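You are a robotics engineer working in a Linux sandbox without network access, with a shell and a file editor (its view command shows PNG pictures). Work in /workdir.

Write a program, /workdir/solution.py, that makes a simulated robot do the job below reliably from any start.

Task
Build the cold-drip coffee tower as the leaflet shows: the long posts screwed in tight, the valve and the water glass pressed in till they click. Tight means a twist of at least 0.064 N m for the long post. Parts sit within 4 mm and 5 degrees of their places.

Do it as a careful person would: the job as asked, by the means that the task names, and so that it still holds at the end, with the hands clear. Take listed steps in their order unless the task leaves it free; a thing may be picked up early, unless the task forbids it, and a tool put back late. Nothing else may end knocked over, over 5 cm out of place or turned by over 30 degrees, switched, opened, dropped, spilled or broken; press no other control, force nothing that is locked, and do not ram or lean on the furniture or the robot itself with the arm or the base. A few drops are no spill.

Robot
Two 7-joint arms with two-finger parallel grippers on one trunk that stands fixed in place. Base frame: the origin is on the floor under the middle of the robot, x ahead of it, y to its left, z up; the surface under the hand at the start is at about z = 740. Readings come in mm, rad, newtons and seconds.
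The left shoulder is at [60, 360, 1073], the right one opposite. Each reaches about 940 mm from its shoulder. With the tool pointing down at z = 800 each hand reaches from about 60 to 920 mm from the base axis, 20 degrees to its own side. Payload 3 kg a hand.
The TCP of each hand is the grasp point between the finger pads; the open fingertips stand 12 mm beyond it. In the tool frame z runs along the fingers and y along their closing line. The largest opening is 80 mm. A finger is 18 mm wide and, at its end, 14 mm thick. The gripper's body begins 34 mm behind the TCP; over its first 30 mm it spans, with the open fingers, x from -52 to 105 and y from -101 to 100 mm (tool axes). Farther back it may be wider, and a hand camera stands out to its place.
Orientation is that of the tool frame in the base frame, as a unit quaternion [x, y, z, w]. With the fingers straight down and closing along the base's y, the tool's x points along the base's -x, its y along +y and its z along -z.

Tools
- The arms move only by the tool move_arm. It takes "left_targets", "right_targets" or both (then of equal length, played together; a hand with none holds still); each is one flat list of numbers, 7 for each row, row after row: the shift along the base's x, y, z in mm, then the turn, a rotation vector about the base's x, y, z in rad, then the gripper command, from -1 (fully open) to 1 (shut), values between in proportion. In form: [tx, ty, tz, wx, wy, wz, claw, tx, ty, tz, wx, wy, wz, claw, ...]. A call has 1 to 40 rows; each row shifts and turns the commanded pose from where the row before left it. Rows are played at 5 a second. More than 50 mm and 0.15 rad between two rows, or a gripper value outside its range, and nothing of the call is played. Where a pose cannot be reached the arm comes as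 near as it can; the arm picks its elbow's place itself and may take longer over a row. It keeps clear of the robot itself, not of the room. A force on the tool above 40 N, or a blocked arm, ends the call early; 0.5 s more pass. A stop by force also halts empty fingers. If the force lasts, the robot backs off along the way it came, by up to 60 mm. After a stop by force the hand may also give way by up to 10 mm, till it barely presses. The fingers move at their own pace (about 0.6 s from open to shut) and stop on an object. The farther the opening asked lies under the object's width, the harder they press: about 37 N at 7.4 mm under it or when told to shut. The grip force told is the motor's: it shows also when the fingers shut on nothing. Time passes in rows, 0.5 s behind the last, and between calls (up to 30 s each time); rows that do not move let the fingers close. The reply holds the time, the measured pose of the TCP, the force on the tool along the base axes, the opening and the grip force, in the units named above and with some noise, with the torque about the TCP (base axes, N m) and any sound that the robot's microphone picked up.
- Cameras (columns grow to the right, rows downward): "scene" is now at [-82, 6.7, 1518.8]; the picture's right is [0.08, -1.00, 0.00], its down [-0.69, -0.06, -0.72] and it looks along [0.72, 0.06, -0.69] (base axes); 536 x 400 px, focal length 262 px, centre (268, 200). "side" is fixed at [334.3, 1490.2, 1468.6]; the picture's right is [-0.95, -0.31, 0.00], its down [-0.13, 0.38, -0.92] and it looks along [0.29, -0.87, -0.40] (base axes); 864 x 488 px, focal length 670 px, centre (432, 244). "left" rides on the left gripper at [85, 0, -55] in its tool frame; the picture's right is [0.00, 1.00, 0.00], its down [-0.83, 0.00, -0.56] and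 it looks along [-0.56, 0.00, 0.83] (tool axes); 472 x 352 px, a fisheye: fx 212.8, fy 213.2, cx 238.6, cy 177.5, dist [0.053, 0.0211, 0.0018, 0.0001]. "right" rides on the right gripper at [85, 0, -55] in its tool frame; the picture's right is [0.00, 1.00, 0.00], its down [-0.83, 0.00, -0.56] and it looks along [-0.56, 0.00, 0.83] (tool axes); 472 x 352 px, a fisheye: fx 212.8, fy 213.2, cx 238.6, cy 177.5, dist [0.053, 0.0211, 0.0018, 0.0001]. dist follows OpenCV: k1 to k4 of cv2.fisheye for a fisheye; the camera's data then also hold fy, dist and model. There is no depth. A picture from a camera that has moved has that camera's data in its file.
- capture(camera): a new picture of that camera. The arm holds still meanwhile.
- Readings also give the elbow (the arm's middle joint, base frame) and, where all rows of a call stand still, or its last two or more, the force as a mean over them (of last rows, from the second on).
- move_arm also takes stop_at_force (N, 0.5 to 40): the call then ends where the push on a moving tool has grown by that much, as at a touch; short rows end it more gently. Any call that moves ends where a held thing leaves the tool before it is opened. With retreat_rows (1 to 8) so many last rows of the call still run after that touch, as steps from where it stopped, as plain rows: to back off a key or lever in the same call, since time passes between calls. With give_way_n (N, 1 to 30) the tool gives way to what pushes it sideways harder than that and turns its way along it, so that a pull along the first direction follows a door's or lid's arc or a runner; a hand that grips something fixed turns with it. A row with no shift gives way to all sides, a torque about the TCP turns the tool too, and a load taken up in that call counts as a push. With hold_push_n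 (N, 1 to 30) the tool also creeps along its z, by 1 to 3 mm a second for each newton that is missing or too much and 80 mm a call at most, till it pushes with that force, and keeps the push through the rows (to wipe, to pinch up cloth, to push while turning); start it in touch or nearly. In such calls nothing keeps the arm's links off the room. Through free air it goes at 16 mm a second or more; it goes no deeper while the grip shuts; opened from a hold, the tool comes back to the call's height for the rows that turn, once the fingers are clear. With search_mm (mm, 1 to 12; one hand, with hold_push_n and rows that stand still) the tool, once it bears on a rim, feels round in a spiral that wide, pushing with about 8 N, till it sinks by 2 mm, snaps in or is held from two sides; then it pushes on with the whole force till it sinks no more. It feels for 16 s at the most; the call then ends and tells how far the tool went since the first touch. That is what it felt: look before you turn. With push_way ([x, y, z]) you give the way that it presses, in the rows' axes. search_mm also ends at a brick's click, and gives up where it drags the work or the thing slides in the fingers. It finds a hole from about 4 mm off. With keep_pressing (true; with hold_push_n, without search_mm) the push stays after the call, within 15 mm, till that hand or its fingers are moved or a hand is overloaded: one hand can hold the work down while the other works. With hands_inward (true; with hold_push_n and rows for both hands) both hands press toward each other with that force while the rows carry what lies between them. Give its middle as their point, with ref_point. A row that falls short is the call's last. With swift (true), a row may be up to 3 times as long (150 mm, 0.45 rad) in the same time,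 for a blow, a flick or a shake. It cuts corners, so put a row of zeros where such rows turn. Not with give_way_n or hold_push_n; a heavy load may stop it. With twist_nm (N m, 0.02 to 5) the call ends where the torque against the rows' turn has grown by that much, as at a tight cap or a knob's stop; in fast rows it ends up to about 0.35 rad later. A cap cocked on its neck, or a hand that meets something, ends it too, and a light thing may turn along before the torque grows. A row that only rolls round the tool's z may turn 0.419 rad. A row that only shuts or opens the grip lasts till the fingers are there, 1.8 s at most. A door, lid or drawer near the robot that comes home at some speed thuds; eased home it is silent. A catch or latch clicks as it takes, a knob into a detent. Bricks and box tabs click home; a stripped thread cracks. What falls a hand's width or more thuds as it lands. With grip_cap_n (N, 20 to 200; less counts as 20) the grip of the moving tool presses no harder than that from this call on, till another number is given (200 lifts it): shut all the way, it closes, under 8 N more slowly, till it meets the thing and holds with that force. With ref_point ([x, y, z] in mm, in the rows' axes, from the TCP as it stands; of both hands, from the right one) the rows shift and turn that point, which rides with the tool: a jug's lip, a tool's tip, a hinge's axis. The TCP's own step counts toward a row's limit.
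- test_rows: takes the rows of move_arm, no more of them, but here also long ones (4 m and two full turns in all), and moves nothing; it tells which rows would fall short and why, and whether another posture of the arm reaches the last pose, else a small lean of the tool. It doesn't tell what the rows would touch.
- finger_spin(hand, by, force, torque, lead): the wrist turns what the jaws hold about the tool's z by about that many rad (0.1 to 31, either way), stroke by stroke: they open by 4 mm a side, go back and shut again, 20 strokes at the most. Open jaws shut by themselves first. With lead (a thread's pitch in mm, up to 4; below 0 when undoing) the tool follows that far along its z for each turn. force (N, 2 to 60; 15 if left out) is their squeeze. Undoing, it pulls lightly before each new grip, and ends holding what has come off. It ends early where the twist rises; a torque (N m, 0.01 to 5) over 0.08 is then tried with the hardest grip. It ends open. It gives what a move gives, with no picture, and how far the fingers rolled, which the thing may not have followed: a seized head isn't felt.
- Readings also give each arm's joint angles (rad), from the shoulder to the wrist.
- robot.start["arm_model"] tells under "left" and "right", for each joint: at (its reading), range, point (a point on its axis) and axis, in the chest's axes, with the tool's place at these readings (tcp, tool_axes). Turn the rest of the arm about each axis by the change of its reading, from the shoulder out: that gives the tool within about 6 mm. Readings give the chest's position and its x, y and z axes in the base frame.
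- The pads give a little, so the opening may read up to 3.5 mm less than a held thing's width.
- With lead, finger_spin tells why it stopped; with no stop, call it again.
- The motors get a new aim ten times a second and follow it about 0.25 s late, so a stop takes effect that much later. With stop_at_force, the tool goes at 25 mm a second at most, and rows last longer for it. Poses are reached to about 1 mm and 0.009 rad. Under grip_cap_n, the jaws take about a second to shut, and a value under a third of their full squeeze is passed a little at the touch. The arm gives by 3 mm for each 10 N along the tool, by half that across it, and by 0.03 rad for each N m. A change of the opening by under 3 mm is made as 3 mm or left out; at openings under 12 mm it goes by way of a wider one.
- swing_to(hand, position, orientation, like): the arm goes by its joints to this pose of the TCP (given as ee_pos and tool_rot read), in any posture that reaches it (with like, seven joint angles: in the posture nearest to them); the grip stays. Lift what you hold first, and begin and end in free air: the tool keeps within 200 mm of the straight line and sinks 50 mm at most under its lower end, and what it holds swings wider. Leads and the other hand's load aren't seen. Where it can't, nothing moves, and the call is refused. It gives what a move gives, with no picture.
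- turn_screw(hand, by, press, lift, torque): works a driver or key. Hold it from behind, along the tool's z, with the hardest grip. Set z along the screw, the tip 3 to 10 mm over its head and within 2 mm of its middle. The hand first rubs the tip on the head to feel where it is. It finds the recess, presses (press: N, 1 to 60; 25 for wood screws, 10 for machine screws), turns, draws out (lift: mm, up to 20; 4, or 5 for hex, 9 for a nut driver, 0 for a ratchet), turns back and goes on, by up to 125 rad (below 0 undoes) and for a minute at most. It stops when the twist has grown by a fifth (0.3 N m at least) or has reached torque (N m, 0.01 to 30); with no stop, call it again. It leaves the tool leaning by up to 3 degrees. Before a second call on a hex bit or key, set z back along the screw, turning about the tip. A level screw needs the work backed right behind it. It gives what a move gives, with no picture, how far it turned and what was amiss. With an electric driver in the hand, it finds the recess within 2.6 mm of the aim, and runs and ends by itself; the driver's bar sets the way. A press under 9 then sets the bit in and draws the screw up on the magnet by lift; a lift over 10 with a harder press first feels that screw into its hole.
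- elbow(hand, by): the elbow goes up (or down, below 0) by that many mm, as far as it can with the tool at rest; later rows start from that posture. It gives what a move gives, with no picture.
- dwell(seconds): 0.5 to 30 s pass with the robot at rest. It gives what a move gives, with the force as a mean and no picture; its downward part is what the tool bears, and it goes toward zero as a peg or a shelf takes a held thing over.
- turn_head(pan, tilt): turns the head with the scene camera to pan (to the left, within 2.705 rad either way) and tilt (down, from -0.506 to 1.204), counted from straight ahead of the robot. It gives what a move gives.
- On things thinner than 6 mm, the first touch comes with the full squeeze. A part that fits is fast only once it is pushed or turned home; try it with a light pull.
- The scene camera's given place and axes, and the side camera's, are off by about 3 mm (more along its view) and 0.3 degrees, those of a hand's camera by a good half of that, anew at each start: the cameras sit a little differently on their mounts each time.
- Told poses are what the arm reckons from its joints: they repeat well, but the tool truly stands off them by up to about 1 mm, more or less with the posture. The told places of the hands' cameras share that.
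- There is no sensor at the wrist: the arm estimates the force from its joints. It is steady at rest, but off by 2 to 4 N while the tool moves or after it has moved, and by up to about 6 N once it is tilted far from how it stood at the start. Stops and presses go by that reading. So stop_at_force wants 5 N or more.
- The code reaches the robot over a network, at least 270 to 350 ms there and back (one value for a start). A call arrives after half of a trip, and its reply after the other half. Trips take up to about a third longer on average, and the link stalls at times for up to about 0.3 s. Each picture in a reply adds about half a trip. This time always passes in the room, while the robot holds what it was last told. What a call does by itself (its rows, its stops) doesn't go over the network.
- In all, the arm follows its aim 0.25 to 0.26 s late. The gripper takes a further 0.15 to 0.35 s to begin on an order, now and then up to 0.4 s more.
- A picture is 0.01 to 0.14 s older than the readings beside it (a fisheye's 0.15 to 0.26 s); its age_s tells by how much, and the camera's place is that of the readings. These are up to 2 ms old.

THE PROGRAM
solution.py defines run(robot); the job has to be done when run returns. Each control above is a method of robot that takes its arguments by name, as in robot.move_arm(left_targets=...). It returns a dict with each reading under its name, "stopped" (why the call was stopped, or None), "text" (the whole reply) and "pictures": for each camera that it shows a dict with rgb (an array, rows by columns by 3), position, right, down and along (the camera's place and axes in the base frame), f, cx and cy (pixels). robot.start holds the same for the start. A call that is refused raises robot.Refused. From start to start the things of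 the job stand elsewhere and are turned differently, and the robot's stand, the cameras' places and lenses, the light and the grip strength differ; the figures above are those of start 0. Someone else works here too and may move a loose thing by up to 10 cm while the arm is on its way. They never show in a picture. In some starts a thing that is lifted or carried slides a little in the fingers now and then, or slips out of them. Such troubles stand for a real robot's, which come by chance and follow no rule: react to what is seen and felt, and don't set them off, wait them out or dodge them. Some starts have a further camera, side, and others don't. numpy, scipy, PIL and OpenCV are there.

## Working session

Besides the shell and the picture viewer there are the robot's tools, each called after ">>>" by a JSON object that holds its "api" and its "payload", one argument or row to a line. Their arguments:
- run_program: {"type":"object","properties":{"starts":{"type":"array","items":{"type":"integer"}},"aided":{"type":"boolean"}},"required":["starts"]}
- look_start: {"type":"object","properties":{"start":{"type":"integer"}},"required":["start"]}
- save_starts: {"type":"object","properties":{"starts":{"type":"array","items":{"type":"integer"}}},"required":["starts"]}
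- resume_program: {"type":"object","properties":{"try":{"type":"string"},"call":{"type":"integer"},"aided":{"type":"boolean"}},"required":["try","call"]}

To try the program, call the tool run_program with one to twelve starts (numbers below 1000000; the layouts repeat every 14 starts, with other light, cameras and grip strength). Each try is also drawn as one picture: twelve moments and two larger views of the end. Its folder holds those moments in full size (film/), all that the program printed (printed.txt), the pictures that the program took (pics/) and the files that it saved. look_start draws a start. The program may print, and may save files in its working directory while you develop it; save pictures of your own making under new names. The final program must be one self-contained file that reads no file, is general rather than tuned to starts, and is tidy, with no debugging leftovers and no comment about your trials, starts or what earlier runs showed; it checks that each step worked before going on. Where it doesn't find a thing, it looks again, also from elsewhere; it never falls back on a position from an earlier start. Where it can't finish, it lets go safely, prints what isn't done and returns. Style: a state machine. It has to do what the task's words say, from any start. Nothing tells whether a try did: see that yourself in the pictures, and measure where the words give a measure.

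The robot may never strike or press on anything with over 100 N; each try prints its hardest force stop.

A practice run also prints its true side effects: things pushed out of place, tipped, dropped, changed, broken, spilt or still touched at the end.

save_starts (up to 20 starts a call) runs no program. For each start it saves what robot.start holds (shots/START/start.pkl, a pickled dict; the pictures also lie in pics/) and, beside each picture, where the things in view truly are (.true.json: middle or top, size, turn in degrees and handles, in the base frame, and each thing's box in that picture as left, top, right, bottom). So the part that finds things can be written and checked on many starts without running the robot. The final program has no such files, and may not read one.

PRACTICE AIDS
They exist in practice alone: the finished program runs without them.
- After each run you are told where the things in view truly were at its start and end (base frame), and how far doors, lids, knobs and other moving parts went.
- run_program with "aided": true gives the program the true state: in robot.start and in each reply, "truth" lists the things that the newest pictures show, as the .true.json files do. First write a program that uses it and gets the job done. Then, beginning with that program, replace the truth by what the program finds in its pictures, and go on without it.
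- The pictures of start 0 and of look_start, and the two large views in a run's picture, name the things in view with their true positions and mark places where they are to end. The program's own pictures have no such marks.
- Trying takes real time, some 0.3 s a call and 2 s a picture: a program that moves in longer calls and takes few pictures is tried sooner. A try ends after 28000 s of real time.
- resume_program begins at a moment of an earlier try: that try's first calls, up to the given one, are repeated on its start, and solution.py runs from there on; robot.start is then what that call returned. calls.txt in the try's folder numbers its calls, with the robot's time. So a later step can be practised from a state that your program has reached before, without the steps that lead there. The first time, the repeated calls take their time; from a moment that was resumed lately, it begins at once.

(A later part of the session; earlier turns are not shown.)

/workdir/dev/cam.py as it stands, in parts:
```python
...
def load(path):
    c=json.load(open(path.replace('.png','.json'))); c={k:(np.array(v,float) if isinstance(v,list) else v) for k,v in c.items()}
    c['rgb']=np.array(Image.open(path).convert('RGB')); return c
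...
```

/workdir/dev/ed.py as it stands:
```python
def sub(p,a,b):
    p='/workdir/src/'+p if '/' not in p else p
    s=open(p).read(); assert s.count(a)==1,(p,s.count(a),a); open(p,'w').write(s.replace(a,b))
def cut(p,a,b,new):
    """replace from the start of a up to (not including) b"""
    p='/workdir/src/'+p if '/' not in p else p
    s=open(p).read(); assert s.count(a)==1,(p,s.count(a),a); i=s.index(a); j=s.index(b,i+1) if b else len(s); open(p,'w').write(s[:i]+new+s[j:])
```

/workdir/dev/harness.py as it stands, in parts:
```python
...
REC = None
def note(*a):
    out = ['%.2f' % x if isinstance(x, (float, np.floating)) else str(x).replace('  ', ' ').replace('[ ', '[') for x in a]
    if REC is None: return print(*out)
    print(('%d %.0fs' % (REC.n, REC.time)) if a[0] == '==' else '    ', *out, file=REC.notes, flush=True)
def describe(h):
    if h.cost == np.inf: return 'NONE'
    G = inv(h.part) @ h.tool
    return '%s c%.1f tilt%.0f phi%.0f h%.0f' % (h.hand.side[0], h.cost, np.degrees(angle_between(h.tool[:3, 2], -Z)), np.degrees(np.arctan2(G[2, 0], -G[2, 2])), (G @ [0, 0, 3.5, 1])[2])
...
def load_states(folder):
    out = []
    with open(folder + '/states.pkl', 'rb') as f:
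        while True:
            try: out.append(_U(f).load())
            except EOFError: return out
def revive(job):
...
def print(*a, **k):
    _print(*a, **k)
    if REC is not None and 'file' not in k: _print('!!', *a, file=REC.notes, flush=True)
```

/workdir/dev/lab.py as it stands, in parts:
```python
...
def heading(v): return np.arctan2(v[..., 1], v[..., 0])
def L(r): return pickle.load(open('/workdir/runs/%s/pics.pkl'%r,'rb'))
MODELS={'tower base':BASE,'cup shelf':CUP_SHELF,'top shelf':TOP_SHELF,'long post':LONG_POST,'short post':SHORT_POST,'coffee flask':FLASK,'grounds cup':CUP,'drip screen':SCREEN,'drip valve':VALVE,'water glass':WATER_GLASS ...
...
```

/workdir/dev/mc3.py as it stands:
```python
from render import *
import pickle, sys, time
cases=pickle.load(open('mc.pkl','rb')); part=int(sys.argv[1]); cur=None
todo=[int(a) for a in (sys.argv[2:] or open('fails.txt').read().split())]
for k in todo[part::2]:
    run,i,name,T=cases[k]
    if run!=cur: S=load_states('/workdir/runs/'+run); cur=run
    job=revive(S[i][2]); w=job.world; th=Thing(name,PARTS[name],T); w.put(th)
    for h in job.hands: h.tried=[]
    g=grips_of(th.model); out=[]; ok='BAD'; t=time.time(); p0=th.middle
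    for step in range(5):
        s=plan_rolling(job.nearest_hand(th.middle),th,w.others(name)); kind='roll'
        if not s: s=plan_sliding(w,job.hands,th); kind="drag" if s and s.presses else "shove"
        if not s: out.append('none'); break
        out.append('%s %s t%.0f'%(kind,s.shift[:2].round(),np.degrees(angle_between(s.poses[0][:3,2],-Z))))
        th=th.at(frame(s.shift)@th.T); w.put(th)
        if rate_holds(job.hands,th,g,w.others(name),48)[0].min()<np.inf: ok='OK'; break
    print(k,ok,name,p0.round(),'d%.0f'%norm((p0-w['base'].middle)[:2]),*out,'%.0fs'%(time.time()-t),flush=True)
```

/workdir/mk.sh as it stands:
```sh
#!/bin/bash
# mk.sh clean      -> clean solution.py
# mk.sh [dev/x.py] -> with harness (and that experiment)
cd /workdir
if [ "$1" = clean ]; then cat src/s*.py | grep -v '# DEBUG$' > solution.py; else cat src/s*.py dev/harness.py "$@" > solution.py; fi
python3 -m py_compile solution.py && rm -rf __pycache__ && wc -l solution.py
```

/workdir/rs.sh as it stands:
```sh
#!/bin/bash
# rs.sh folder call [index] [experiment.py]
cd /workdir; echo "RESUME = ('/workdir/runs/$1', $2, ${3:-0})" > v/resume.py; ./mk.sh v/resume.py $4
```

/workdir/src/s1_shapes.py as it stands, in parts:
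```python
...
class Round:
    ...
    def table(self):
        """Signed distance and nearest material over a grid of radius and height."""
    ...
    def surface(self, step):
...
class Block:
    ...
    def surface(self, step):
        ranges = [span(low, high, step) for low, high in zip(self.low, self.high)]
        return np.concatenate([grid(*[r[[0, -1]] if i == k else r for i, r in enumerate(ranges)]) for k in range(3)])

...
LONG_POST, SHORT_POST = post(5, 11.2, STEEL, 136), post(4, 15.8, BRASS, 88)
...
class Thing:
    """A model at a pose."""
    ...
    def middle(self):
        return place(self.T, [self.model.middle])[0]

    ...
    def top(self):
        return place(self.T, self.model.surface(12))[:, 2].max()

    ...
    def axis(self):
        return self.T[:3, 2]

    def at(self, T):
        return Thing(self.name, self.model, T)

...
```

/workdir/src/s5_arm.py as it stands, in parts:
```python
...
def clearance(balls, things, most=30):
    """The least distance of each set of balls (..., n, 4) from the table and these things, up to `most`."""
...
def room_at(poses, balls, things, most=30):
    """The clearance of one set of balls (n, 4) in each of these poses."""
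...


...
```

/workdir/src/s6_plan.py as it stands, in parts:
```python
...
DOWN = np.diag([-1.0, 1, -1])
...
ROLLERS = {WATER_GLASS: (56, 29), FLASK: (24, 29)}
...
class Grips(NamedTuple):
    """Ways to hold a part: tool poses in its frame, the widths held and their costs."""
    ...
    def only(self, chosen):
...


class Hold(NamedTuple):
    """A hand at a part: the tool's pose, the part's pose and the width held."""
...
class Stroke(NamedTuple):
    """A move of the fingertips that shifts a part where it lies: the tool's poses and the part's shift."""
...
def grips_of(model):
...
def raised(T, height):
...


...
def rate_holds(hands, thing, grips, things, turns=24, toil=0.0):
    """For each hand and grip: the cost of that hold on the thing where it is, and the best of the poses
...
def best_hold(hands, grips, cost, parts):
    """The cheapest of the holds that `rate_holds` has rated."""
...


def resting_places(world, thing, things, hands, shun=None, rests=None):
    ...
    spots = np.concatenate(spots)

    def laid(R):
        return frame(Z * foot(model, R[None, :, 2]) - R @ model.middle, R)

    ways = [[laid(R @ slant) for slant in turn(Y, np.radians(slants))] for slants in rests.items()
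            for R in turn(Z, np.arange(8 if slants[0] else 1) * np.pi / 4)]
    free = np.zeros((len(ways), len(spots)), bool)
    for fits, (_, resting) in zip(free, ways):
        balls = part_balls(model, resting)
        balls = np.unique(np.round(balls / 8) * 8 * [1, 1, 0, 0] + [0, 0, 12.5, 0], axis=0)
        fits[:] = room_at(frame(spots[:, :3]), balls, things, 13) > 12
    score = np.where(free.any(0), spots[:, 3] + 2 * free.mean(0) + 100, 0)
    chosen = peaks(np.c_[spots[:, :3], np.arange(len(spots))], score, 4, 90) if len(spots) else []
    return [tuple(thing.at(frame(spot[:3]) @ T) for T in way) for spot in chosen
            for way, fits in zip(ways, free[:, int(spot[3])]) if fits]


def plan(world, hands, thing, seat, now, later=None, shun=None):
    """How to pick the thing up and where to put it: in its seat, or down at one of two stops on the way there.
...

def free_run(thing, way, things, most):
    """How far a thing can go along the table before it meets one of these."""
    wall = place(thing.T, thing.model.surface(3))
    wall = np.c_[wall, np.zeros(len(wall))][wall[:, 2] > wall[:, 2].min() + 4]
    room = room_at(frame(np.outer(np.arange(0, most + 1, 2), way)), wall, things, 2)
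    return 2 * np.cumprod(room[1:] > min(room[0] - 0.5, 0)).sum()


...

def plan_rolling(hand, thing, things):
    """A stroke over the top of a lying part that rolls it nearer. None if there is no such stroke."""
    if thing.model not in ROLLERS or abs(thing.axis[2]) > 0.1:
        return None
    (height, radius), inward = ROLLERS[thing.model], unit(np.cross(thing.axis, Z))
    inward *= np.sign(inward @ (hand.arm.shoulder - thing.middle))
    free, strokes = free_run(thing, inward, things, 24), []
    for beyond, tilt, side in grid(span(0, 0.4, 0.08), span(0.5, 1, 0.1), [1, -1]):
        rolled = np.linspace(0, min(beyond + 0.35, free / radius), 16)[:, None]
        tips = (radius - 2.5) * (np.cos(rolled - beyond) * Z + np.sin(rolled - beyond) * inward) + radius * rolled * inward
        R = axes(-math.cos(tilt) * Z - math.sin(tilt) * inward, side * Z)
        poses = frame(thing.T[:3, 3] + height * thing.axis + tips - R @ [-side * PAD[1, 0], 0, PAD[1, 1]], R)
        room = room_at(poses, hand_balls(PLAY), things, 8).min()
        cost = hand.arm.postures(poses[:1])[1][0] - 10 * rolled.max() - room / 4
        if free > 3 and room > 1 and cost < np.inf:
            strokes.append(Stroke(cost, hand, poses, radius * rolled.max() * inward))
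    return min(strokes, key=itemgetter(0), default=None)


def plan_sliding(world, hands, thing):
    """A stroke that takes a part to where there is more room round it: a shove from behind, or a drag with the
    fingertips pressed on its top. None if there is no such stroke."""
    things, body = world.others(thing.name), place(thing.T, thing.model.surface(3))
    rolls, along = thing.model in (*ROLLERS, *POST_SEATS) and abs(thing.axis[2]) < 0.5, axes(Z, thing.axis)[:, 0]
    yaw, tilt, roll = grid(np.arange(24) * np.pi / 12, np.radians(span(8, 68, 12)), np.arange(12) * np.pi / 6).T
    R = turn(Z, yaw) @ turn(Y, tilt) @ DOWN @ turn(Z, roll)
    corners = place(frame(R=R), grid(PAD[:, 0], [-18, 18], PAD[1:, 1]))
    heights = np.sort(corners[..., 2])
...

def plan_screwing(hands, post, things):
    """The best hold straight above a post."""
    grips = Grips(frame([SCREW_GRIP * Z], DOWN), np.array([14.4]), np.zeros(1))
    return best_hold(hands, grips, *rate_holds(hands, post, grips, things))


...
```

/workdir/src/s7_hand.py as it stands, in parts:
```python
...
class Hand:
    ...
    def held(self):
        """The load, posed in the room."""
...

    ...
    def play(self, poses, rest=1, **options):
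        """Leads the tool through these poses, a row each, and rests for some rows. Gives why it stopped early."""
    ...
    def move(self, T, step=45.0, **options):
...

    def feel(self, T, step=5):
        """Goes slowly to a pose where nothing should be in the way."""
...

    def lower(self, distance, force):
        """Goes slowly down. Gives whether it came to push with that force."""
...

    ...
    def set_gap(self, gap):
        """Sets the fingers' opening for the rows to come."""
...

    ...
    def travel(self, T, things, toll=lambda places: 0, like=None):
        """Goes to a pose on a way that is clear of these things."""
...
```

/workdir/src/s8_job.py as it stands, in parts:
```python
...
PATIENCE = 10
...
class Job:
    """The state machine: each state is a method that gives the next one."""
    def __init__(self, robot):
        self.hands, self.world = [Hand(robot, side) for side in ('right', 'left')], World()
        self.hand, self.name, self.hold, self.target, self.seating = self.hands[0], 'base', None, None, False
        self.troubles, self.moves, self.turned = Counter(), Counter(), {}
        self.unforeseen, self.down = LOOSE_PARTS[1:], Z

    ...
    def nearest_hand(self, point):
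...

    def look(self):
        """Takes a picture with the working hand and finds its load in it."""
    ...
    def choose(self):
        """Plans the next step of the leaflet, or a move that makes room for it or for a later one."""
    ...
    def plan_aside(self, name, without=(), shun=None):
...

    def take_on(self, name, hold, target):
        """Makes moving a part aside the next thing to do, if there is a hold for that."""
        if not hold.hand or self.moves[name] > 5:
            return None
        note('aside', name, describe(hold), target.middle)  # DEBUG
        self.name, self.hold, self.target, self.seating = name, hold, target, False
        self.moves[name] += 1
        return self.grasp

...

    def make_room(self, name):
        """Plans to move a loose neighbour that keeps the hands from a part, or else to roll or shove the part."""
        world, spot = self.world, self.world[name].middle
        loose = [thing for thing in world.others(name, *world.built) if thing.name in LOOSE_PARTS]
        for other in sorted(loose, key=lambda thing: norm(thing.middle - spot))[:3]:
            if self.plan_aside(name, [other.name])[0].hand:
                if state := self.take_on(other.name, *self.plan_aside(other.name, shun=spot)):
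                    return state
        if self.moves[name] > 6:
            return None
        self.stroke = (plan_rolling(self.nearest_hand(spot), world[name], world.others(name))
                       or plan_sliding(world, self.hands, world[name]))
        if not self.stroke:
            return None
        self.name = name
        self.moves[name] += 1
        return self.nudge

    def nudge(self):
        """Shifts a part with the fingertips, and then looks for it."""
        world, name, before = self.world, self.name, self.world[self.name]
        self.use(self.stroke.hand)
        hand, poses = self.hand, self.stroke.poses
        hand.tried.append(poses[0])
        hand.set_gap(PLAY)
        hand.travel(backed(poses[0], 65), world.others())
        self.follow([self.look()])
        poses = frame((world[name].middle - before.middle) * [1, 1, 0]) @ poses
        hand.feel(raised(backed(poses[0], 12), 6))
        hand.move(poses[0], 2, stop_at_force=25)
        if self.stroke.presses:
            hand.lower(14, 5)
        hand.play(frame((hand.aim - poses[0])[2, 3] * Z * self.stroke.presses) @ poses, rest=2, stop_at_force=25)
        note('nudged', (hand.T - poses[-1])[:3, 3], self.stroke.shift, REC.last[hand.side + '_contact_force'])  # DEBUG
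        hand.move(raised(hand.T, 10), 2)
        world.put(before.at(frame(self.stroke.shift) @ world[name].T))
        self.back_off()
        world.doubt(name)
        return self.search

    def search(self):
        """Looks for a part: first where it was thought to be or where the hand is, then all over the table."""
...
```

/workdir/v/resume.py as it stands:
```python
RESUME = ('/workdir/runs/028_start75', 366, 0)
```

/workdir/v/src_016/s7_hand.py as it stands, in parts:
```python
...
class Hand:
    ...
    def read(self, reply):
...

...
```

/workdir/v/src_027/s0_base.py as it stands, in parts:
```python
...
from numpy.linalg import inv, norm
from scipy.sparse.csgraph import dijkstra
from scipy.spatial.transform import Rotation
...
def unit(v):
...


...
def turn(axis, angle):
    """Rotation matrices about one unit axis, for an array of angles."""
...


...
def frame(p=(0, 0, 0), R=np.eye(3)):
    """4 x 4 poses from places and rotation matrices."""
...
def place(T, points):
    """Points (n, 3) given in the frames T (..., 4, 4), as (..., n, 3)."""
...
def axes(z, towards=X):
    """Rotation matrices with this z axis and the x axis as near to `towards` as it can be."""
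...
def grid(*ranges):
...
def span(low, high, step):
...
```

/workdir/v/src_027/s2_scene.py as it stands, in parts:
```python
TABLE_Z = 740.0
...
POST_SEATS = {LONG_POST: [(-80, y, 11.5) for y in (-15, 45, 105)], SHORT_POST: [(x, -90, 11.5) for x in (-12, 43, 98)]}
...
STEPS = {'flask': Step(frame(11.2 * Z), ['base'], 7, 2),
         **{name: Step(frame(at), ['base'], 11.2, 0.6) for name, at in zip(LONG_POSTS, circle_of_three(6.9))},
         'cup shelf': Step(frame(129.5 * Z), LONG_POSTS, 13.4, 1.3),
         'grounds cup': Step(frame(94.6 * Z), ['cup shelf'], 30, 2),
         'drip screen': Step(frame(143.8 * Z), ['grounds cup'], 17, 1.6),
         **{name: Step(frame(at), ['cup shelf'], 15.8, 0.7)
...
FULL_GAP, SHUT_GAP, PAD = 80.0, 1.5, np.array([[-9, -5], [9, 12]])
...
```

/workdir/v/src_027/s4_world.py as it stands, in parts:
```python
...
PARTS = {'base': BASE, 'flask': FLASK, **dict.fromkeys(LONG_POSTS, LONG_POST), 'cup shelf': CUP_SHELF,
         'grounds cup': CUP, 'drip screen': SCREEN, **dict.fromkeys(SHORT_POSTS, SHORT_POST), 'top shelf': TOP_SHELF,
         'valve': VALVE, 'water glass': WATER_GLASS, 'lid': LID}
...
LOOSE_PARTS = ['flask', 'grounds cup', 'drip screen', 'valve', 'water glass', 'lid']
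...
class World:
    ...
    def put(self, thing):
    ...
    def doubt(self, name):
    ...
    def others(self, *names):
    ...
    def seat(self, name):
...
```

```bash
cd /workdir; cat > dev/x_dragtest.py <<'EOF'
def experiment(job):
    w=job.world; name='short post 2'; job.name=name
    hand=job.hands[1]
    R=turn(Z,0.3)@turn(Y,np.pi/2); m=SHORT_POST
    target=Thing(name,m,frame((720,345,750+7.6),R)@frame(-m.middle))
    hold,t2=plan(w,[hand],w[name],target,w.others(name)); note(describe(hold),t2.middle)
    st=job.take_on(name,hold,t2)
    while st.__name__!='choose': st=st()
    def truth():
        tt=REC.truth['things'] if isinstance(REC.truth,dict) else REC.truth
        t=min([t for t in tt if t['name']=='short post'],key=lambda t:norm(w[name].middle-t['centre'])); return np.array(t['centre']),t['yaw']
    for mode,tilt,roll,force,gap in (('along',0,0,5,8),('along',0,0,10,0),('along',30,0,5,8),('along',-30,0,5,8),('along',30,90,5,8),('across',0,0,5,8),('end',0,0,0,8),('side',0,0,0,8)):
        th=w[name]; a=unit(th.axis*[1,1,0]); a*=np.sign(a[0]); c=np.cross(Z,a)
        way=(a if mode in('along','end') else c); way=way*np.sign(way@(np.array([730,340,0])-th.middle))
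        Rt=axes(Z,a)@turn(Y,math.radians(tilt))@DOWN@turn(Z,math.radians(roll))
        corners=grid(PAD[:,0],[-14-gap/2,14+gap/2],PAD[1:,1])@Rt.T; low=corners[corners[:,2]<corners[:,2].min()+0.5].mean(0)
        spot=th.middle+(13*Z if force else -4*Z-way*(60 if mode=='end' else 32))
        T=frame(spot-low,Rt); hand.set_gap(gap)
        try:
            hand.travel(raised(T,50),w.others()); job.look(); p0,y0=truth(); hand.feel(T)
            if force: hand.lower(14,force)
            f=REC.last['left_contact_force']; z=hand.T[2,3]-T[2,3]
            hand.move(frame(way*(30 if force else 45))@hand.aim,3,stop_at_force=25); f2=REC.last['left_contact_force']
            hand.move(raised(hand.T,50),10); job.look(); p1,y1=truth()
            note('RESULT',mode,tilt,roll,force,gap,'sank',z,f,f2,'moved',(p1-p0)@way,(p1-p0)@np.cross(Z,way),y1-y0)
        except Trouble as e: note('RESULT',mode,e)
        w.doubt(name); job.search()
EOF
./rs.sh 028_start75 366 0 dev/x_dragtest.py
```

```text
2357 solution.py
```

>>> {"api": "resume_program", "payload": {
  "try": "runs/028_start75",
  "call": 366,
  "aided": true
}}

```text
start 75: the program ran to its end; ended at 1101 s after 140 calls; force stops 0; side effects: none; picture: runs/030_start75/film.png
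truly, at the start (base frame, mm): tower base middle [706.0, 3.0, 749.0], turned -67.0 degrees; cup shelf middle [800.0, 376.0, 773.0], turned -89.0 degrees; top shelf middle [805.0, -372.0, 774.0], turned -110.0 degrees; short post middle [750.0, 237.0, 795.0], turned -89.0 degrees; short post middle [805.0, 238.0, 795.0], turned -89.0 degrees; short post middle [860.0, 239.0, 795.0], turned -89.0 degrees; coffee flask middle [697.0, -160.0, 786.0], turned -97.0 degrees; grounds cup middle [687.0, -273.0, 785.0], turned -110.0 degrees; drip screen middle [643.0, -333.0, 767.0], turned -74.0 degrees; walnut lid middle [602.0, 164.0, 754.0], turned -115.0 degrees; long post middle [679.0, 431.0, 819.0], turned -89.0 degrees; long post middle [680.0, 371.0, 819.0], turned -89.0 degrees; long post middle [681.0, 311.0, 819.0], turned -89.0 degrees; drip valve middle [828.0, -235.0, 762.0], turned 56.0 degrees; water glass middle [897.0, -151.0, 771.0], turned -32.0 degrees; glassware board middle [770.0, -308.0, 769.0], turned -110.0 degrees
truly, at the end (base frame, mm): tower base middle [705.0, 6.0, 749.0], turned -70.0 degrees; cup shelf middle [706.0, 6.0, 881.0], turned -70.0 degrees; top shelf middle [805.0, -372.0, 774.0], turned -110.0 degrees; short post middle [736.0, 102.0, 758.0], turned -172.0 degrees; short post middle [703.0, 316.0, 757.0], turned 1.0 degrees; short post middle [861.0, 239.0, 795.0], turned -89.0 degrees; coffee flask middle [706.0, 6.0, 787.0], turned -116.0 degrees; grounds cup middle [706.0, 6.0, 867.0], turned -105.0 degrees; drip screen middle [707.0, 6.0, 901.0], turned -88.0 degrees; walnut lid middle [602.0, 164.0, 754.0], turned -115.0 degrees; long post middle [694.0, -55.0, 815.0], turned -112.0 degrees; long post middle [658.0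, 46.0, 815.0], turned -110.0 degrees; long post middle [764.0, 28.0, 815.0], turned -133.0 degrees; drip valve middle [828.0, -235.0, 762.0], turned 56.0 degrees; water glass middle [897.0, -151.0, 771.0], turned -32.0 degrees; post board middle [761.0, 327.0, 754.0], turned -89.0 degrees
```

```bash
cd /workdir; grep 'RESULT\|!!' runs/030_start75/notes.txt | cut -c1-220
```

```text
     RESULT along 0 0 5 8 sank -6.86 [0.7, 0.3, 2.1] [0.7, -0.2, -0.8] moved 0.99 -1.01 0.00
     RESULT along 0 0 10 0 sank -6.22 [1.5, -0.3, 0.9] [0.6, -0.2, 0.2] moved 1.00 -0.01 0.00
     RESULT along 30 0 5 8 sank -7.09 [1.2, 1.3, 2.4] [0.9, 0.5, 0.5] moved 2.00 -0.02 0.00
     RESULT along -30 0 5 8 sank -7.15 [0.5, 1.2, 0.0] [0.5, 2.0, -0.2] moved 5.00 -0.05 0.00
     RESULT along 30 90 5 8 sank -5.84 [0.7, 1.0, -0.4] [1.6, 0.7, 0.6] moved 0.00 0.00 0.00
     RESULT across 0 0 5 8 sank -7.38 [-0.5, -0.1, 0.2] [1.2, 0.1, 3.0] moved 15.00 -0.17 0.00
     RESULT end the left hand met something
     RESULT side 0 0 0 8 sank 0.35 [0.6, 1.4, 0.3] [0.9, 0.6, -1.1] moved 40.00 -0.37 180.00
```

```bash
cd /workdir; sed -i "s/if force: hand.lower(14,force)/if force: hand.lower(14,5); hand.move(raised(hand.aim,-force),2)/; s/for mode,tilt,roll,force,gap in .*/for mode,tilt,roll,force,gap in (('along',0,0,2,8),('along',0,0,4,0),('along',30,0,3,8),('along',-30,0,3,8),('along',30,90,3,8),('along',30,45,3,8),('across',0,0,3,8),('across',30,90,3,8)):/" dev/x_dragtest.py; ./rs.sh 028_start75 366 0 dev/x_dragtest.py
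```

```text
2357 solution.py
```

>>> {"api": "resume_program", "payload": {
  "try": "runs/028_start75",
  "call": 366,
  "aided": true
}}

```text
start 75: the program ran to its end; ended at 1124 s after 153 calls; force stops 0; side effects: none; picture: runs/031_start75/film.png
truly, at the start (base frame, mm): tower base middle [706.0, 3.0, 749.0], turned -67.0 degrees; cup shelf middle [800.0, 376.0, 773.0], turned -89.0 degrees; top shelf middle [805.0, -372.0, 774.0], turned -110.0 degrees; short post middle [750.0, 237.0, 795.0], turned -89.0 degrees; short post middle [805.0, 238.0, 795.0], turned -89.0 degrees; short post middle [860.0, 239.0, 795.0], turned -89.0 degrees; coffee flask middle [697.0, -160.0, 786.0], turned -97.0 degrees; grounds cup middle [687.0, -273.0, 785.0], turned -110.0 degrees; drip screen middle [643.0, -333.0, 767.0], turned -74.0 degrees; walnut lid middle [602.0, 164.0, 754.0], turned -115.0 degrees; long post middle [679.0, 431.0, 819.0], turned -89.0 degrees; long post middle [680.0, 371.0, 819.0], turned -89.0 degrees; long post middle [681.0, 311.0, 819.0], turned -89.0 degrees; drip valve middle [828.0, -235.0, 762.0], turned 56.0 degrees; water glass middle [897.0, -151.0, 771.0], turned -32.0 degrees; glassware board middle [770.0, -308.0, 769.0], turned -110.0 degrees
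truly, at the end (base frame, mm): tower base middle [705.0, 6.0, 749.0], turned -70.0 degrees; cup shelf middle [706.0, 6.0, 881.0], turned -70.0 degrees; top shelf middle [805.0, -372.0, 774.0], turned -110.0 degrees; short post middle [736.0, 102.0, 758.0], turned -172.0 degrees; short post middle [730.0, 319.0, 757.0], turned 180.0 degrees; short post middle [861.0, 239.0, 795.0], turned -89.0 degrees; coffee flask middle [706.0, 6.0, 787.0], turned -116.0 degrees; grounds cup middle [706.0, 6.0, 867.0], turned -105.0 degrees; drip screen middle [707.0, 6.0, 901.0], turned -88.0 degrees; walnut lid middle [602.0, 164.0, 754.0], turned -115.0 degrees; long post middle [694.0, -55.0, 815.0], turned -112.0 degrees; long post middle [658.0, 46.0, 815.0], turned -110.0 degrees; long post middle [764.0, 28.0, 815.0], turned -133.0 degrees; drip valve middle [828.0, -235.0, 762.0], turned 56.0 degrees; water glass middle [897.0, -151.0, 771.0], turned -32.0 degrees; post board middle [761.0, 327.0, 754.0], turned -89.0 degrees
```

```bash
cd /workdir; grep 'RESULT\|!!' runs/031_start75/notes.txt | cut -c1-220
```

```text
     RESULT along 0 0 2 8 sank -7.03 [0.0, 0.1, 4.6] [2.1, 0.0, 3.3] moved 30.00 -0.18 0.00
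     RESULT along 0 0 4 0 sank -6.07 [-0.3, 0.7, 7.9] [-0.8, -2.4, 7.3] moved 29.00 -0.12 0.00
     RESULT along 30 0 3 8 sank -7.31 [1.3, 0.9, 6.8] [0.7, 3.1, 5.9] moved 19.00 0.90 -1.00
     RESULT along -30 0 3 8 sank -7.25 [0.5, 0.5, 5.9] [-0.6, 3.5, 6.2] moved 29.99 -1.19 0.00
     RESULT along 30 90 3 8 sank -6.69 [1.1, 1.4, 6.6] [1.6, -0.4, 5.6] moved 29.00 -0.04 0.00
     RESULT along 30 45 3 8 sank -6.14 [0.2, 0.7, 6.1] [0.8, 1.1, 6.4] moved 29.00 0.93 360.00
     RESULT across 0 0 3 8 sank -6.68 [0.7, 0.0, 5.8] [-0.8, 0.9, 7.3] moved 14.00 0.02 0.00
     RESULT across 30 90 3 8 sank -6.50 [1.1, 0.0, 5.5] [0.8, 1.6, -0.5] moved 13.00 -0.93 0.00
```

```bash
cd /workdir; ./py - <<'EOF'
from ed import *
sub('s0_base.py','from scipy.sparse.csgraph','from scipy.ndimage import distance_transform_edt, grey_dilation\nfrom scipy.sparse.csgraph')
cut('s6_plan.py','def free_run(thing, way, things, most):','def plan_rolling(','''def fits(thing, shifts, things):
    """Whether a thing has room among these after each of some shifts along the table."""
    wall = place(thing.T, thing.model.surface(max(thing.model.radius / 12, 3)))
    wall = np.c_[wall, np.zeros(len(wall))][wall[:, 2] > wall[:, 2].min() + 4]
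    return room_at(frame(shifts), wall, things, 2) > min(clearance(wall, things) - 0.5, 0)


def rolls(thing):
    return thing.model in (*ROLLERS, *POST_SEATS) and abs(thing.axis[2]) < 0.5


def prospects(world, hands, thing):
    """A square grid of shifts along and across a part, and the worth of each: how well the hands could get at the
    best spot that the part can be slid to from there, less the way. Blocked shifts are worth minus infinity."""
    things, ticks = world.others(thing.name), np.arange(-36, 37) * 5
    shifts = grid(ticks, ticks, [0]) @ axes(Z, thing.axis).T
    spots, free = thing.middle + shifts, fits(thing, shifts, things).reshape(len(ticks), -1)
    above = room_at(frame(spots * [1, 1, 0] + (TABLE_Z + 125) * Z), np.zeros((1, 4)), things, 125)
    reach = np.min([norm((spots - hand.arm.shoulder)[:, :2], axis=1) for hand in hands], 0)
    within = (spots - world.table.T[:3, 3]) @ world.table.T[:3, 0] - thing.model.radius / 2
    worth = (above / 20 - np.maximum(reach - 720, 0) / 25 - np.maximum(40 - within, 0) / 3).reshape(free.shape)
    worth += np.minimum(distance_transform_edt(free), 5) / 2
    steps = norm(grid([-1, 0, 1], [-1, 0, 1]) * [1, 1 + 2 * rolls(thing)], axis=1).reshape(3, 3) / 60
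    for _ in ticks:
        worth = np.where(free, grey_dilation(np.where(free, worth, -np.inf), structure=-steps), -np.inf)
    return shifts.reshape(*free.shape, 3), worth


''')
sub('s6_plan.py','''    free, strokes = free_run(thing, inward, things, 24), []''','''    free, strokes = np.cumprod(fits(thing, np.outer(np.arange(25), inward), things)).sum(), []''')
cut('s6_plan.py','def plan_sliding(world, hands, thing):','def plan_screwing(','''@cache
def pokes():
    """Ways to put the fingertips' lowest edge or corner on a spot. The sharper the corner, the dearer."""
    yaw, tilt, roll = grid(np.arange(24) * np.pi / 12, np.radians(span(8, 68, 12)), np.arange(12) * np.pi / 6).T
    R = turn(Z, yaw) @ turn(Y, tilt) @ DOWN @ turn(Z, roll)
    corners = place(frame(R=R), grid(PAD[:, 0], [-18, 18], PAD[1:, 1]))
    heights = np.sort(corners[..., 2])
    shares = np.exp((heights[:, :1, None] - corners[..., 2:]) / 3)
    tips = np.c_[(shares * corners[..., :2]).sum(1) / shares.sum(1), heights[:, 0]]
    return Grips(frame(-tips, R), np.zeros(len(R)), (heights[:, 1] - heights[:, 0]) / 3)


def plan_sliding(world, hands, thing):
    """A stroke that takes a part towards a spot with more room round it: a shove from behind, or a drag with the
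    fingertips pressed on its top. None if there is no such stroke."""
    things, body = world.others(thing.name), place(thing.T, thing.model.surface(3))
    (shifts, worth), strokes = prospects(world, hands, thing), []
    here, across = len(worth) // 2, axes(Z, thing.axis)[:, 1] * rolls(thing)

    def rated(spot, grips, obstacles):
        return rate_holds(hands, thing.at(frame(spot)), grips, obstacles, 1)

    @cache
    def pokes_at(*spot):
        cost, parts = rated(spot, pokes(), things + [thing])
        live = cost.min(0) < np.inf
        return pokes().only(live), cost[:, live], parts[:, live]

    tops = [(np.r_[spot[:2], body[norm((body - spot)[:, :2], axis=1) < 4, 2].max(initial=TABLE_Z) + 5], 0)
            for spot in thing.middle + np.outer([-0.55, 0, 0.55], thing.model.radius * thing.axis * [1, 1, 0])]
    for step in grid([-4, -1, 0, 1, 4], [-1, 0, 1]):
        cells = tuple((here + np.outer(np.arange(1, 23 // max(abs(step[0]), 1)), step)).T)
        gains, way = (worth[cells] - worth[here, here])[np.cumprod(worth[cells] > -np.inf) > 0], unit(shifts[cells][0])
        behind = (body[np.abs((body - thing.middle) @ np.cross(Z, way)) < 9] - thing.middle) @ way
        rears = [(np.r_[thing.middle[:2], body[:, 2].min() + 3] + (behind.min() - 12 - gap) * way, gap) for gap in (2, 12)]
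        for (spot, gap), share in product(tops + rears * (not 0.1 < abs(way @ across) < 0.9), (1, 0.4)):
            lengths = norm(shifts[cells][:len(gains)], axis=1)
            gain = np.where(gap or lengths * abs(way @ across) < 16, gains, 0)[:math.ceil(share * len(gains))]
            if gain.max(initial=0) > 0.01 and len(pokes_at(*spot)[0].T):
                (grips, cost, parts), shift = pokes_at(*spot), shifts[cells][gain.argmax()]
                run = shift + (gap * way if gap else (shift @ across) * across + 4 * way)
                cost = cost + 0.3 * sum(rated(spot + k * run - 6 * Z * (not gap), grips, things)[0] for k in (0.5, 1))
                hold = best_hold(hands, grips, cost + (grips.cost + 6 * np.abs(grips.T[:, :3, 2] @ across)) * (not gap), parts)
                if hold.hand:
                    poses = frame(np.outer(span(0, 1, 3 / norm(run)), run)) @ hold.tool
                    strokes.append(Stroke(0.06 * hold.cost - math.log(gain.max()), hold.hand, poses, shift, not gap))
    return min(strokes, key=itemgetter(0), default=None)


''')
sub('s6_plan.py','''    for fits, (_, resting) in zip(free, ways):''','''    for row, (_, resting) in zip(free, ways):''')
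sub('s6_plan.py','''        fits[:] = room_at(''','''        row[:] = room_at(''')
sub('s6_plan.py','''            for way, fits in zip(ways, free[:, int(spot[3])]) if fits]''','''            for way, roomy in zip(ways, free[:, int(spot[3])]) if roomy]''')
sub('s8_job.py','''            hand.lower(14, 5)
        hand.play(frame((hand.aim - poses[0])[2, 3] * Z * self.stroke.presses) @ poses, rest=2, stop_at_force=25)
''','''            hand.lower(14, 5)
            poses = raised(poses, (hand.aim - poses[0])[2, 3] - 3)
        hand.play(poses, rest=2, stop_at_force=25)
''')
EOF
cd dev; sed -i 's/range(5)/range(7)/' mc3.py; (./par.sh mc3.py 0 1 > mc3.txt &) ; sleep 575;  cat ../v/o1 ../v/o2 | sort -n | sed 's/  */ /g; s/\. / /g; s/\.\]/]/g'| cut -c1-170
```

```text
15 OK drip screen [ 647 -253 763] d367 drag [ -10 -127] t8 22s
20 OK short post 1 [749 288 748] d184 drag [ 15 -15] t8 11s
21 BAD short post 2 [750 186 748] d89 none 2s
22 OK short post 2 [774 231 748] d140 drag [ 2 21] t20 5s
23 OK short post 2 [746 219 748] d118 drag [42 45] t20 4s
30 OK water glass [821 22 769] d146 drag [-98 -51] t44 drag [-20 6] t44 17s
31 BAD water glass [806 69 769] d110 drag [-1 7] t56 none 11s
39 OK long post 1 [712 349 758] d268 drag [-56 -25] t8 6s
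47 OK long post 3 [688 455 758] d376 drag [ 4 110] t8 13s
52 BAD drip screen [ 622 -267 763] d362 none 1s
54 OK short post 1 [633 146 748] d108 drag [ -42 -102] t32 4s
56 BAD short post 1 [666 170 748] d104 drag [56 26] t20 drag [37 17] t20 drag [ 8 12] t8 none 13s
59 BAD short post 2 [737 226 748] d145 drag [30 -2] t8 none 5s
67 OK water glass [ 954 -120 769] d310 drag [ -35 -104] t68 4s
76 OK long post 1 [733 173 748] d102 drag [-60 -6] t8 9s
88 OK drip screen [ 707 -232 763] d304 drag [-35 115] t20 19s
91 BAD short post 1 [790 173 748] d114 drag [-21 1] t20 none 6s
92 BAD short post 1 [836 204 758] d164 drag [ 0 -15] t8 drag [-15 -15] t20 shove [ 0 -10] t8 drag [-20 5] t20 drag [-15 -0] t20 shove [ 0 -5] t20 none 23s
93 BAD short post 2 [832 157 748] d127 none 2s
94 OK short post 2 [834 236 758] d191 drag [-36 104] t8 7s
95 BAD short post 2 [846 137 748] d125 none 2s
96 BAD short post 3 [935 204 758] d236 drag [ 8 12] t44 drag [4 6] t44 drag [4 6] t44 none 18s
97 BAD short post 3 [868 207 758] d187 drag [13 -4] t32 shove [40 20] t32 none 10s
98 BAD short post 3 [881 88 748] d142 none 3s
114 OK long post 2 [612 419 748] d320 drag [-11 109] t8 41s
126 BAD short post 1 [776 214 748] d99 none 3s
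130 OK short post 2 [784 237 748] d124 drag [-59 18] t20 5s
132 OK short post 3 [907 179 748] d181 drag [-53 31] t44 drag [-105 31] t20 8s
133 OK short post 3 [813 268 748] d164 drag [-110 -8] t8 10s
134 BAD short post 3 [833 178 748] d113 none 2s
138 OK water glass [878 40 769] d169 drag [-54 -30] t44 7s
139 OK water glass [936 -18 769] d248 drag [-8 13] t56 drag [-21 5] t68 10s
140 OK water glass [814 52 769] d109 drag [-12 -18] t32 7s
141 BAD lid [890 153 755] d157 none 5s
143 OK lid [904 189 755] d181 drag [-30 30] t56 7s
154 OK long post 3 [715 410 758] d348 drag [ 13 109] t8 5s
155 OK long post 3 [752 172 748] d113 drag [-108 23] t8 3s
156 OK grounds cup [780 -28 767] d104 drag [-66 -49] t44 6s
166 BAD short post 2 [755 150 748] d94 none 2s
167 BAD short post 2 [819 142 748] d123 none 2s
168 BAD short post 3 [836 178 748] d160 drag [21 2] t32 drag [17 12] t44 none 10s
170 OK short post 3 [619 98 748] d113 drag [-2 62] t20 7s
178 OK lid [764 166 757] d112 drag [-48 52] t32 9s
184 OK long post 1 [594 360 748] d314 drag [ 8 75] t8 drag [-9 61] t20 drag [ 11 109] t8 57s
190 OK long post 3 [727 489 758] d407 drag [43 44] t8 12s
200 BAD short post 1 [729 191 748] d110 drag [-51 -34] t20 shove [ 4 -3] t32 none 10s
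201 OK short post 2 [790 191 748] d125 drag [-21 3] t20 drag [-21 3] t20 drag [-57 -23] t20 drag [-57 -23] t20 15s
203 OK short post 2 [828 161 748] d124 drag [-50 36] t20 drag [-21 2] t20 7s
204 BAD short post 3 [830 151 748] d120 drag [-29 29] t44 drag [-39 12] t20 none 7s
205 OK short post 3 [859 142 748] d141 drag [-17 13] t44 drag [-17 13] t44 drag [-61 7] t44 drag [-11 9] t20 drag [-61 7] t20 drag [-57 -23] t20 24s
207 OK valve [715 -26 752] d109 drag [-105 -16] t32 7s
219 OK long post 1 [694 386 758] d312 drag [-76 26] t56 5s
228 OK grounds cup [689 -30 767] d118 drag [-75 -20] t20 14s
234 BAD short post 1 [787 175 748] d111 drag [4 9] t20 drag [-32 14] t20 none 8s
235 BAD short post 1 [773 188 748] d116 drag [-11 18] t20 shove [ 5 -1] t20 none 6s
236 BAD short post 1 [713 215 748] d135 drag [ 49 -10] t20 none 4s
238 OK short post 2 [748 189 748] d110 drag [16 13] t20 4s
240 OK short post 3 [832 180 748] d144 drag [-21 1] t32 drag [-10 11] t32 drag [ 0 14] t20 11s
241 BAD short post 3 [775 205 748] d133 drag [-10 10] t20 none 4s
242 BAD short post 3 [938 140 748] d218 none 2s
243 OK valve [620 95 752] d109 drag [ -20 -108] t32 9s
249 OK lid [856 216 757] d185 drag [-94 -16] t32 drag [-108 -19] t32 21s
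257 OK long post 1 [662 182 748] d203 drag [ 17 -13] t8 23s
262 OK long post 3 [719 386 758] d398 drag [-12 109] t8 8s
269 OK drip screen [ 717 -105 753] d92 drag [-24 -14] t56 drag [-41 0] t32 drag [-61 -36] t32 13s
276 OK short post 3 [885 145 748] d240 shove [-24 18] t32 6s
279 OK valve [ 641 -105 752] d111 drag [-56 -50] t32 9s
282 OK water glass [896 -91 769] d208 drag [-18 -11] t56 drag [-18 -11] t44 roll [ -5 -21] t57 13s
292 OK long post 1 [727 343 758] d237 drag [-50 -1] t8 drag [-110 -1] t8 20s
304 OK drip screen [648 25 753] d120 drag [ 10 -34] t20 8s
307 OK short post 1 [769 256 758] d154 drag [-61 -11] t8 7s
309 OK short post 2 [748 210 748] d104 drag [-61 -9] t20 drag [-13 5] t32 9s
310 BAD short post 2 [789 200 748] d107 drag [-62 3] t20 none 6s
311 OK short post 2 [795 266 758] d170 drag [-60 92] t20 4s
312 OK short post 3 [869 151 748] d140 drag [-14 16] t44 drag [-14 16] t20 drag [-59 17] t20 drag [-59 17] t20 16s
313 OK short post 3 [833 187 748] d125 drag [ 18 -11] t32 5s
314 BAD short post 3 [839 172 748] d121 drag [15 -3] t44 drag [18 12] t44 drag [15 -3] t44 drag [18 37] t44 drag [ -4 -20] t32 drag [ 1 -21] t44 drag [ 4 20] t44 27s
315 OK valve [720 -11 752] d119 drag [-54 -45] t32 8s
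318 BAD water glass [893 84 769] d156 none 5s
320 BAD water glass [874 74 769] d139 none 5s
332 OK long post 2 [717 175 748] d169 drag [ -2 -15] t8 8s
338 OK grounds cup [627 -69 767] d108 drag [-16 -90] t32 12s
346 OK short post 2 [830 102 748] d158 drag [-62 -3] t44 drag [-4 14] t44 drag [-4 14] t32 10s
350 BAD short post 3 [882 82 748] d192 drag [ 1 62] t44 drag [-18 -11] t44 drag [-12 -7] t32 none 11s
378 OK short post 1 [692 221 748] d130 drag [-17 -13] t20 5s
384 BAD short post 3 [852 198 748] d146 drag [ 16 -12] t32 drag [ 8 -6] t44 none 9s
386 OK short post 3 [863 239 758] d183 drag [-28 -31] t32 drag [-20 -6] t32 drag [-6 20] t32 13s
390 OK water glass [826 3 769] d130 drag [-60 -16] t44 roll [ 0 -22] t52 roll [ 0 -22] t29 8s
418 BAD short post 2 [753 201 748] d149 drag [ 5 14] t8 drag [ 5 -2] t8 none 8s
424 OK valve [654 -38 752] d108 drag [ 41 -18] t32 drag [ 55 -24] t32 9s
456 OK short post 3 [851 128 748] d149 drag [-54 30] t20 drag [-33 31] t20 8s
```

```bash
cd /workdir; ./py - <<'EOF'
from ed import *
cut('s6_plan.py','def plan_sliding(world, hands, thing):','def plan_screwing(','''def plan_dragging(world, hands, thing):
    """A stroke with the fingertips pressed on a part that drags it towards a spot with more room round it.
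    A part that rolls is only taken a little way across its axis. None if there is no such stroke."""
    things, body = world.others(thing.name), place(thing.T, thing.model.surface(3))
    (shifts, worth), strokes, across = prospects(world, hands, thing), [], axes(Z, thing.axis)[:, 1] * rolls(thing)
    here, offers = len(worth) // 2, {}
    for step, most in product(grid([-4, -1, 0, 1, 4], [-1, 0, 1]), (8, 22)):
        cells = tuple((here + np.outer(np.arange(most // max(abs(step[0]), 1) + 1), step)).T)
        valid = np.cumprod((worth[cells] > -np.inf) & (np.abs(shifts[cells] @ across) < 16)) > 0
        gains = np.where(valid, worth[cells] - worth[here, here], 0)
        offers[tuple(shifts[cells][gains.argmax()])] = gains.max()
    for spot in thing.middle + np.outer([-0.55, 0, 0.55], thing.model.radius * thing.axis * [1, 1, 0]):
        spot[2] = body[norm((body - spot)[:, :2], axis=1) < 4, 2].max(initial=TABLE_Z) + 4
        cost, parts = rate_holds(hands, thing.at(frame(spot)), pokes(), things + [thing], 1)
        live = cost.min(0) < np.inf
        grips, cost, parts = pokes().only(live), cost[:, live], parts[:, live]
        cost += grips.cost + 6 * np.abs(grips.T[:, :3, 2] @ across)
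        for shift in (np.array(shift) for shift, gain in offers.items() if gain > 0.01 and live.any()):
            run = shift + (shift @ across) * across + 4 * unit(shift)
            on = sum(rate_holds(hands, thing.at(frame(spot + share * run - 4 * Z)), grips, things, 1)[0] for share in (0.5, 1))
            hold = best_hold(hands, grips, cost + 0.3 * on, parts)
            if hold.hand:
                poses = frame(np.outer(span(0, 1, 3 / norm(run)), run)) @ hold.tool
                strokes.append(Stroke(0.06 * hold.cost - math.log(offers[tuple(shift)]), hold.hand, poses, shift, True))
    return min(strokes, key=itemgetter(0), default=None)


''')
sub('s6_plan.py','np.maximum(reach - 720, 0) / 25','np.maximum(reach - 680, 0) / 30')
sub('s6_plan.py','grid(PAD[:, 0], [-18, 18], PAD[1:, 1])','grid(PAD[:, 0], [-16, 16], PAD[1:, 1])')
cut('s8_job.py','    def make_room(self, name):','    def nudge(self):','''    def make_room(self, name):
        """Plans something for a part that no hand can get at. Each way is only tried if those before it are barred."""
        world, spot = self.world, self.world[name].middle
        loose = [thing for thing in world.others(name, *world.built) if thing.name in LOOSE_PARTS]
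        loose = sorted(loose, key=lambda thing: norm(thing.middle - spot))[:3]
        return (self.clear_away((other for other in loose if self.plan_aside(name, [other.name])[0].hand), spot)
                or self.take_stroke(name)
                or self.clear_away((other for other in loose if norm(other.middle - spot) < 150), spot)
                or self.put_off(name))

    def clear_away(self, neighbours, spot):
        """Plans to take one of these away from a spot."""
        for other in neighbours:
            if state := self.take_on(other.name, *self.plan_aside(other.name, shun=spot)):
                return state
        return None

    def take_stroke(self, name):
        """Plans to roll or drag a part to where it can be held."""
        world, thing = self.world, self.world[name]
        self.stroke = self.moves[name] < PATIENCE and (plan_rolling(self.nearest_hand(thing.middle), thing, world.others(name))
                                                       or plan_dragging(world, self.hands, thing))
        if not self.stroke:
            return None
        self.name = name
        self.moves[name] += 1
        return self.nudge

    def put_off(self, name):
        """Leaves a fallen post till the others of its kind, which are just like it, are out of the way."""
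        world, fallen = self.world, self.world[name]
        last = world.things.get([other for other in STEPS if PARTS[other] is fallen.model][-1], fallen)
        if last.axis[2] < fallen.axis[2] + 0.1:
            return None
        world.put(fallen.at(last.T))
        world.put(last.at(fallen.T))
        return self.choose

''')
sub('s8_job.py','''self.target, self.seating = self.hands[0], 'base', None, None, False
''','''self.target, self.seating = self.hands[0], 'base', None, None, False
        self.stroke = None
''')
sub('s8_job.py',"if not hold.hand or self.moves[name] > 5:","if not hold.hand or self.moves[name] > 5:")
EOF
cd dev; cat > mc6.py <<'EOF'
from render import *
import pickle, sys, time
import lab
cases=pickle.load(open('mc.pkl','rb')); part=int(sys.argv[1]); cur=None
todo=[int(a) for a in (sys.argv[2:] or open('fails.txt').read().split())]
Job.choose.__globals__['note']=lambda *a:None
real_plan=plan
def quick(world,hands,thing,seat,now,later=None,shun=None):
    if thing.name==cur_name[0]:
        c=rate_holds(hands,thing,grips_of(thing.model),now,48)[0].min()
        return (Hold(np.inf) if c==np.inf else Hold(c,hands[0],thing.T,thing.T)),seat
    return real_plan(world,hands,thing,seat,now,later,shun)
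Job.choose.__globals__['plan']=quick
for k in todo[part::2]:
    run,i,name,T=cases[k]
    S=load_states('/workdir/runs/'+run)
    job=revive(S[i][2]); w=job.world; th=Thing(name,PARTS[name],T); w.put(th); job.unforeseen=[]; job.moves.clear(); job.troubles.clear(); del S
    for h in job.hands: h.tried=[]
    out=[]; ok='BAD'; t=time.time(); p0=th.middle; cur_name=[name]
    for step in range(16):
        name=cur_name[0]
        try: st=job.choose().__name__
        except Trouble: break
        if st=='grasp' and job.name==name: ok='OK'; break
        if st=='grasp': out.append('aside '+job.name); w.put(job.target)
        elif st=='nudge': out.append('%s%s'%('d' if job.stroke.presses else 'r',job.stroke.shift[:2].round().astype(int).tolist())); w.put(w[name].at(frame(job.stroke.shift)@w[name].T))
        else:
            out.append('swap'); kind=[n for n in STEPS if PARTS[n] is PARTS[name] and n not in w.built]
            for n in kind[:-1]: w.built.append(n); w.put(w.seat(n))
            cur_name[0]=kind[-1]
    print(k,ok,name,p0[:2].round(),*out,'%.0fs'%(time.time()-t),flush=True)
EOF
(./par.sh mc6.py 0 1 > mc6.txt &) ; sleep 575;  cat ../v/o1 ../v/o2 | sort -n | sed 's/  */ /g; s/\. / /g; s/\.\]/]/g; s/, /,/g'| cut -c1-170 | grep -v OK; grep -c OK ../v/o1 ../v/o2
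```

```text
21 BAD short post 3 [750 186] aside lid swap 29s
31 BAD water glass [806 69] d[-1,7] 11s
52 BAD drip screen [ 622 -267] 3s
93 BAD short post 3 [832 157] aside lid swap d[21,-3] d[19,8] 42s
95 BAD short post 3 [846 137] aside lid swap d[39,-12] 33s
97 BAD short post 3 [868 207] d[13,-4] d[36,18] d[36,18] 21s
98 BAD short post 3 [881 88] 4s
126 BAD short post 3 [776 214] aside lid swap 45s
134 BAD short post 3 [833 178] aside lid 29s
141 BAD lid [890 153] 3s
166 BAD short post 3 [755 150] aside lid swap 31s
242 BAD short post 3 [938 140] aside lid 33s
../v/o1:25
../v/o2:25
```

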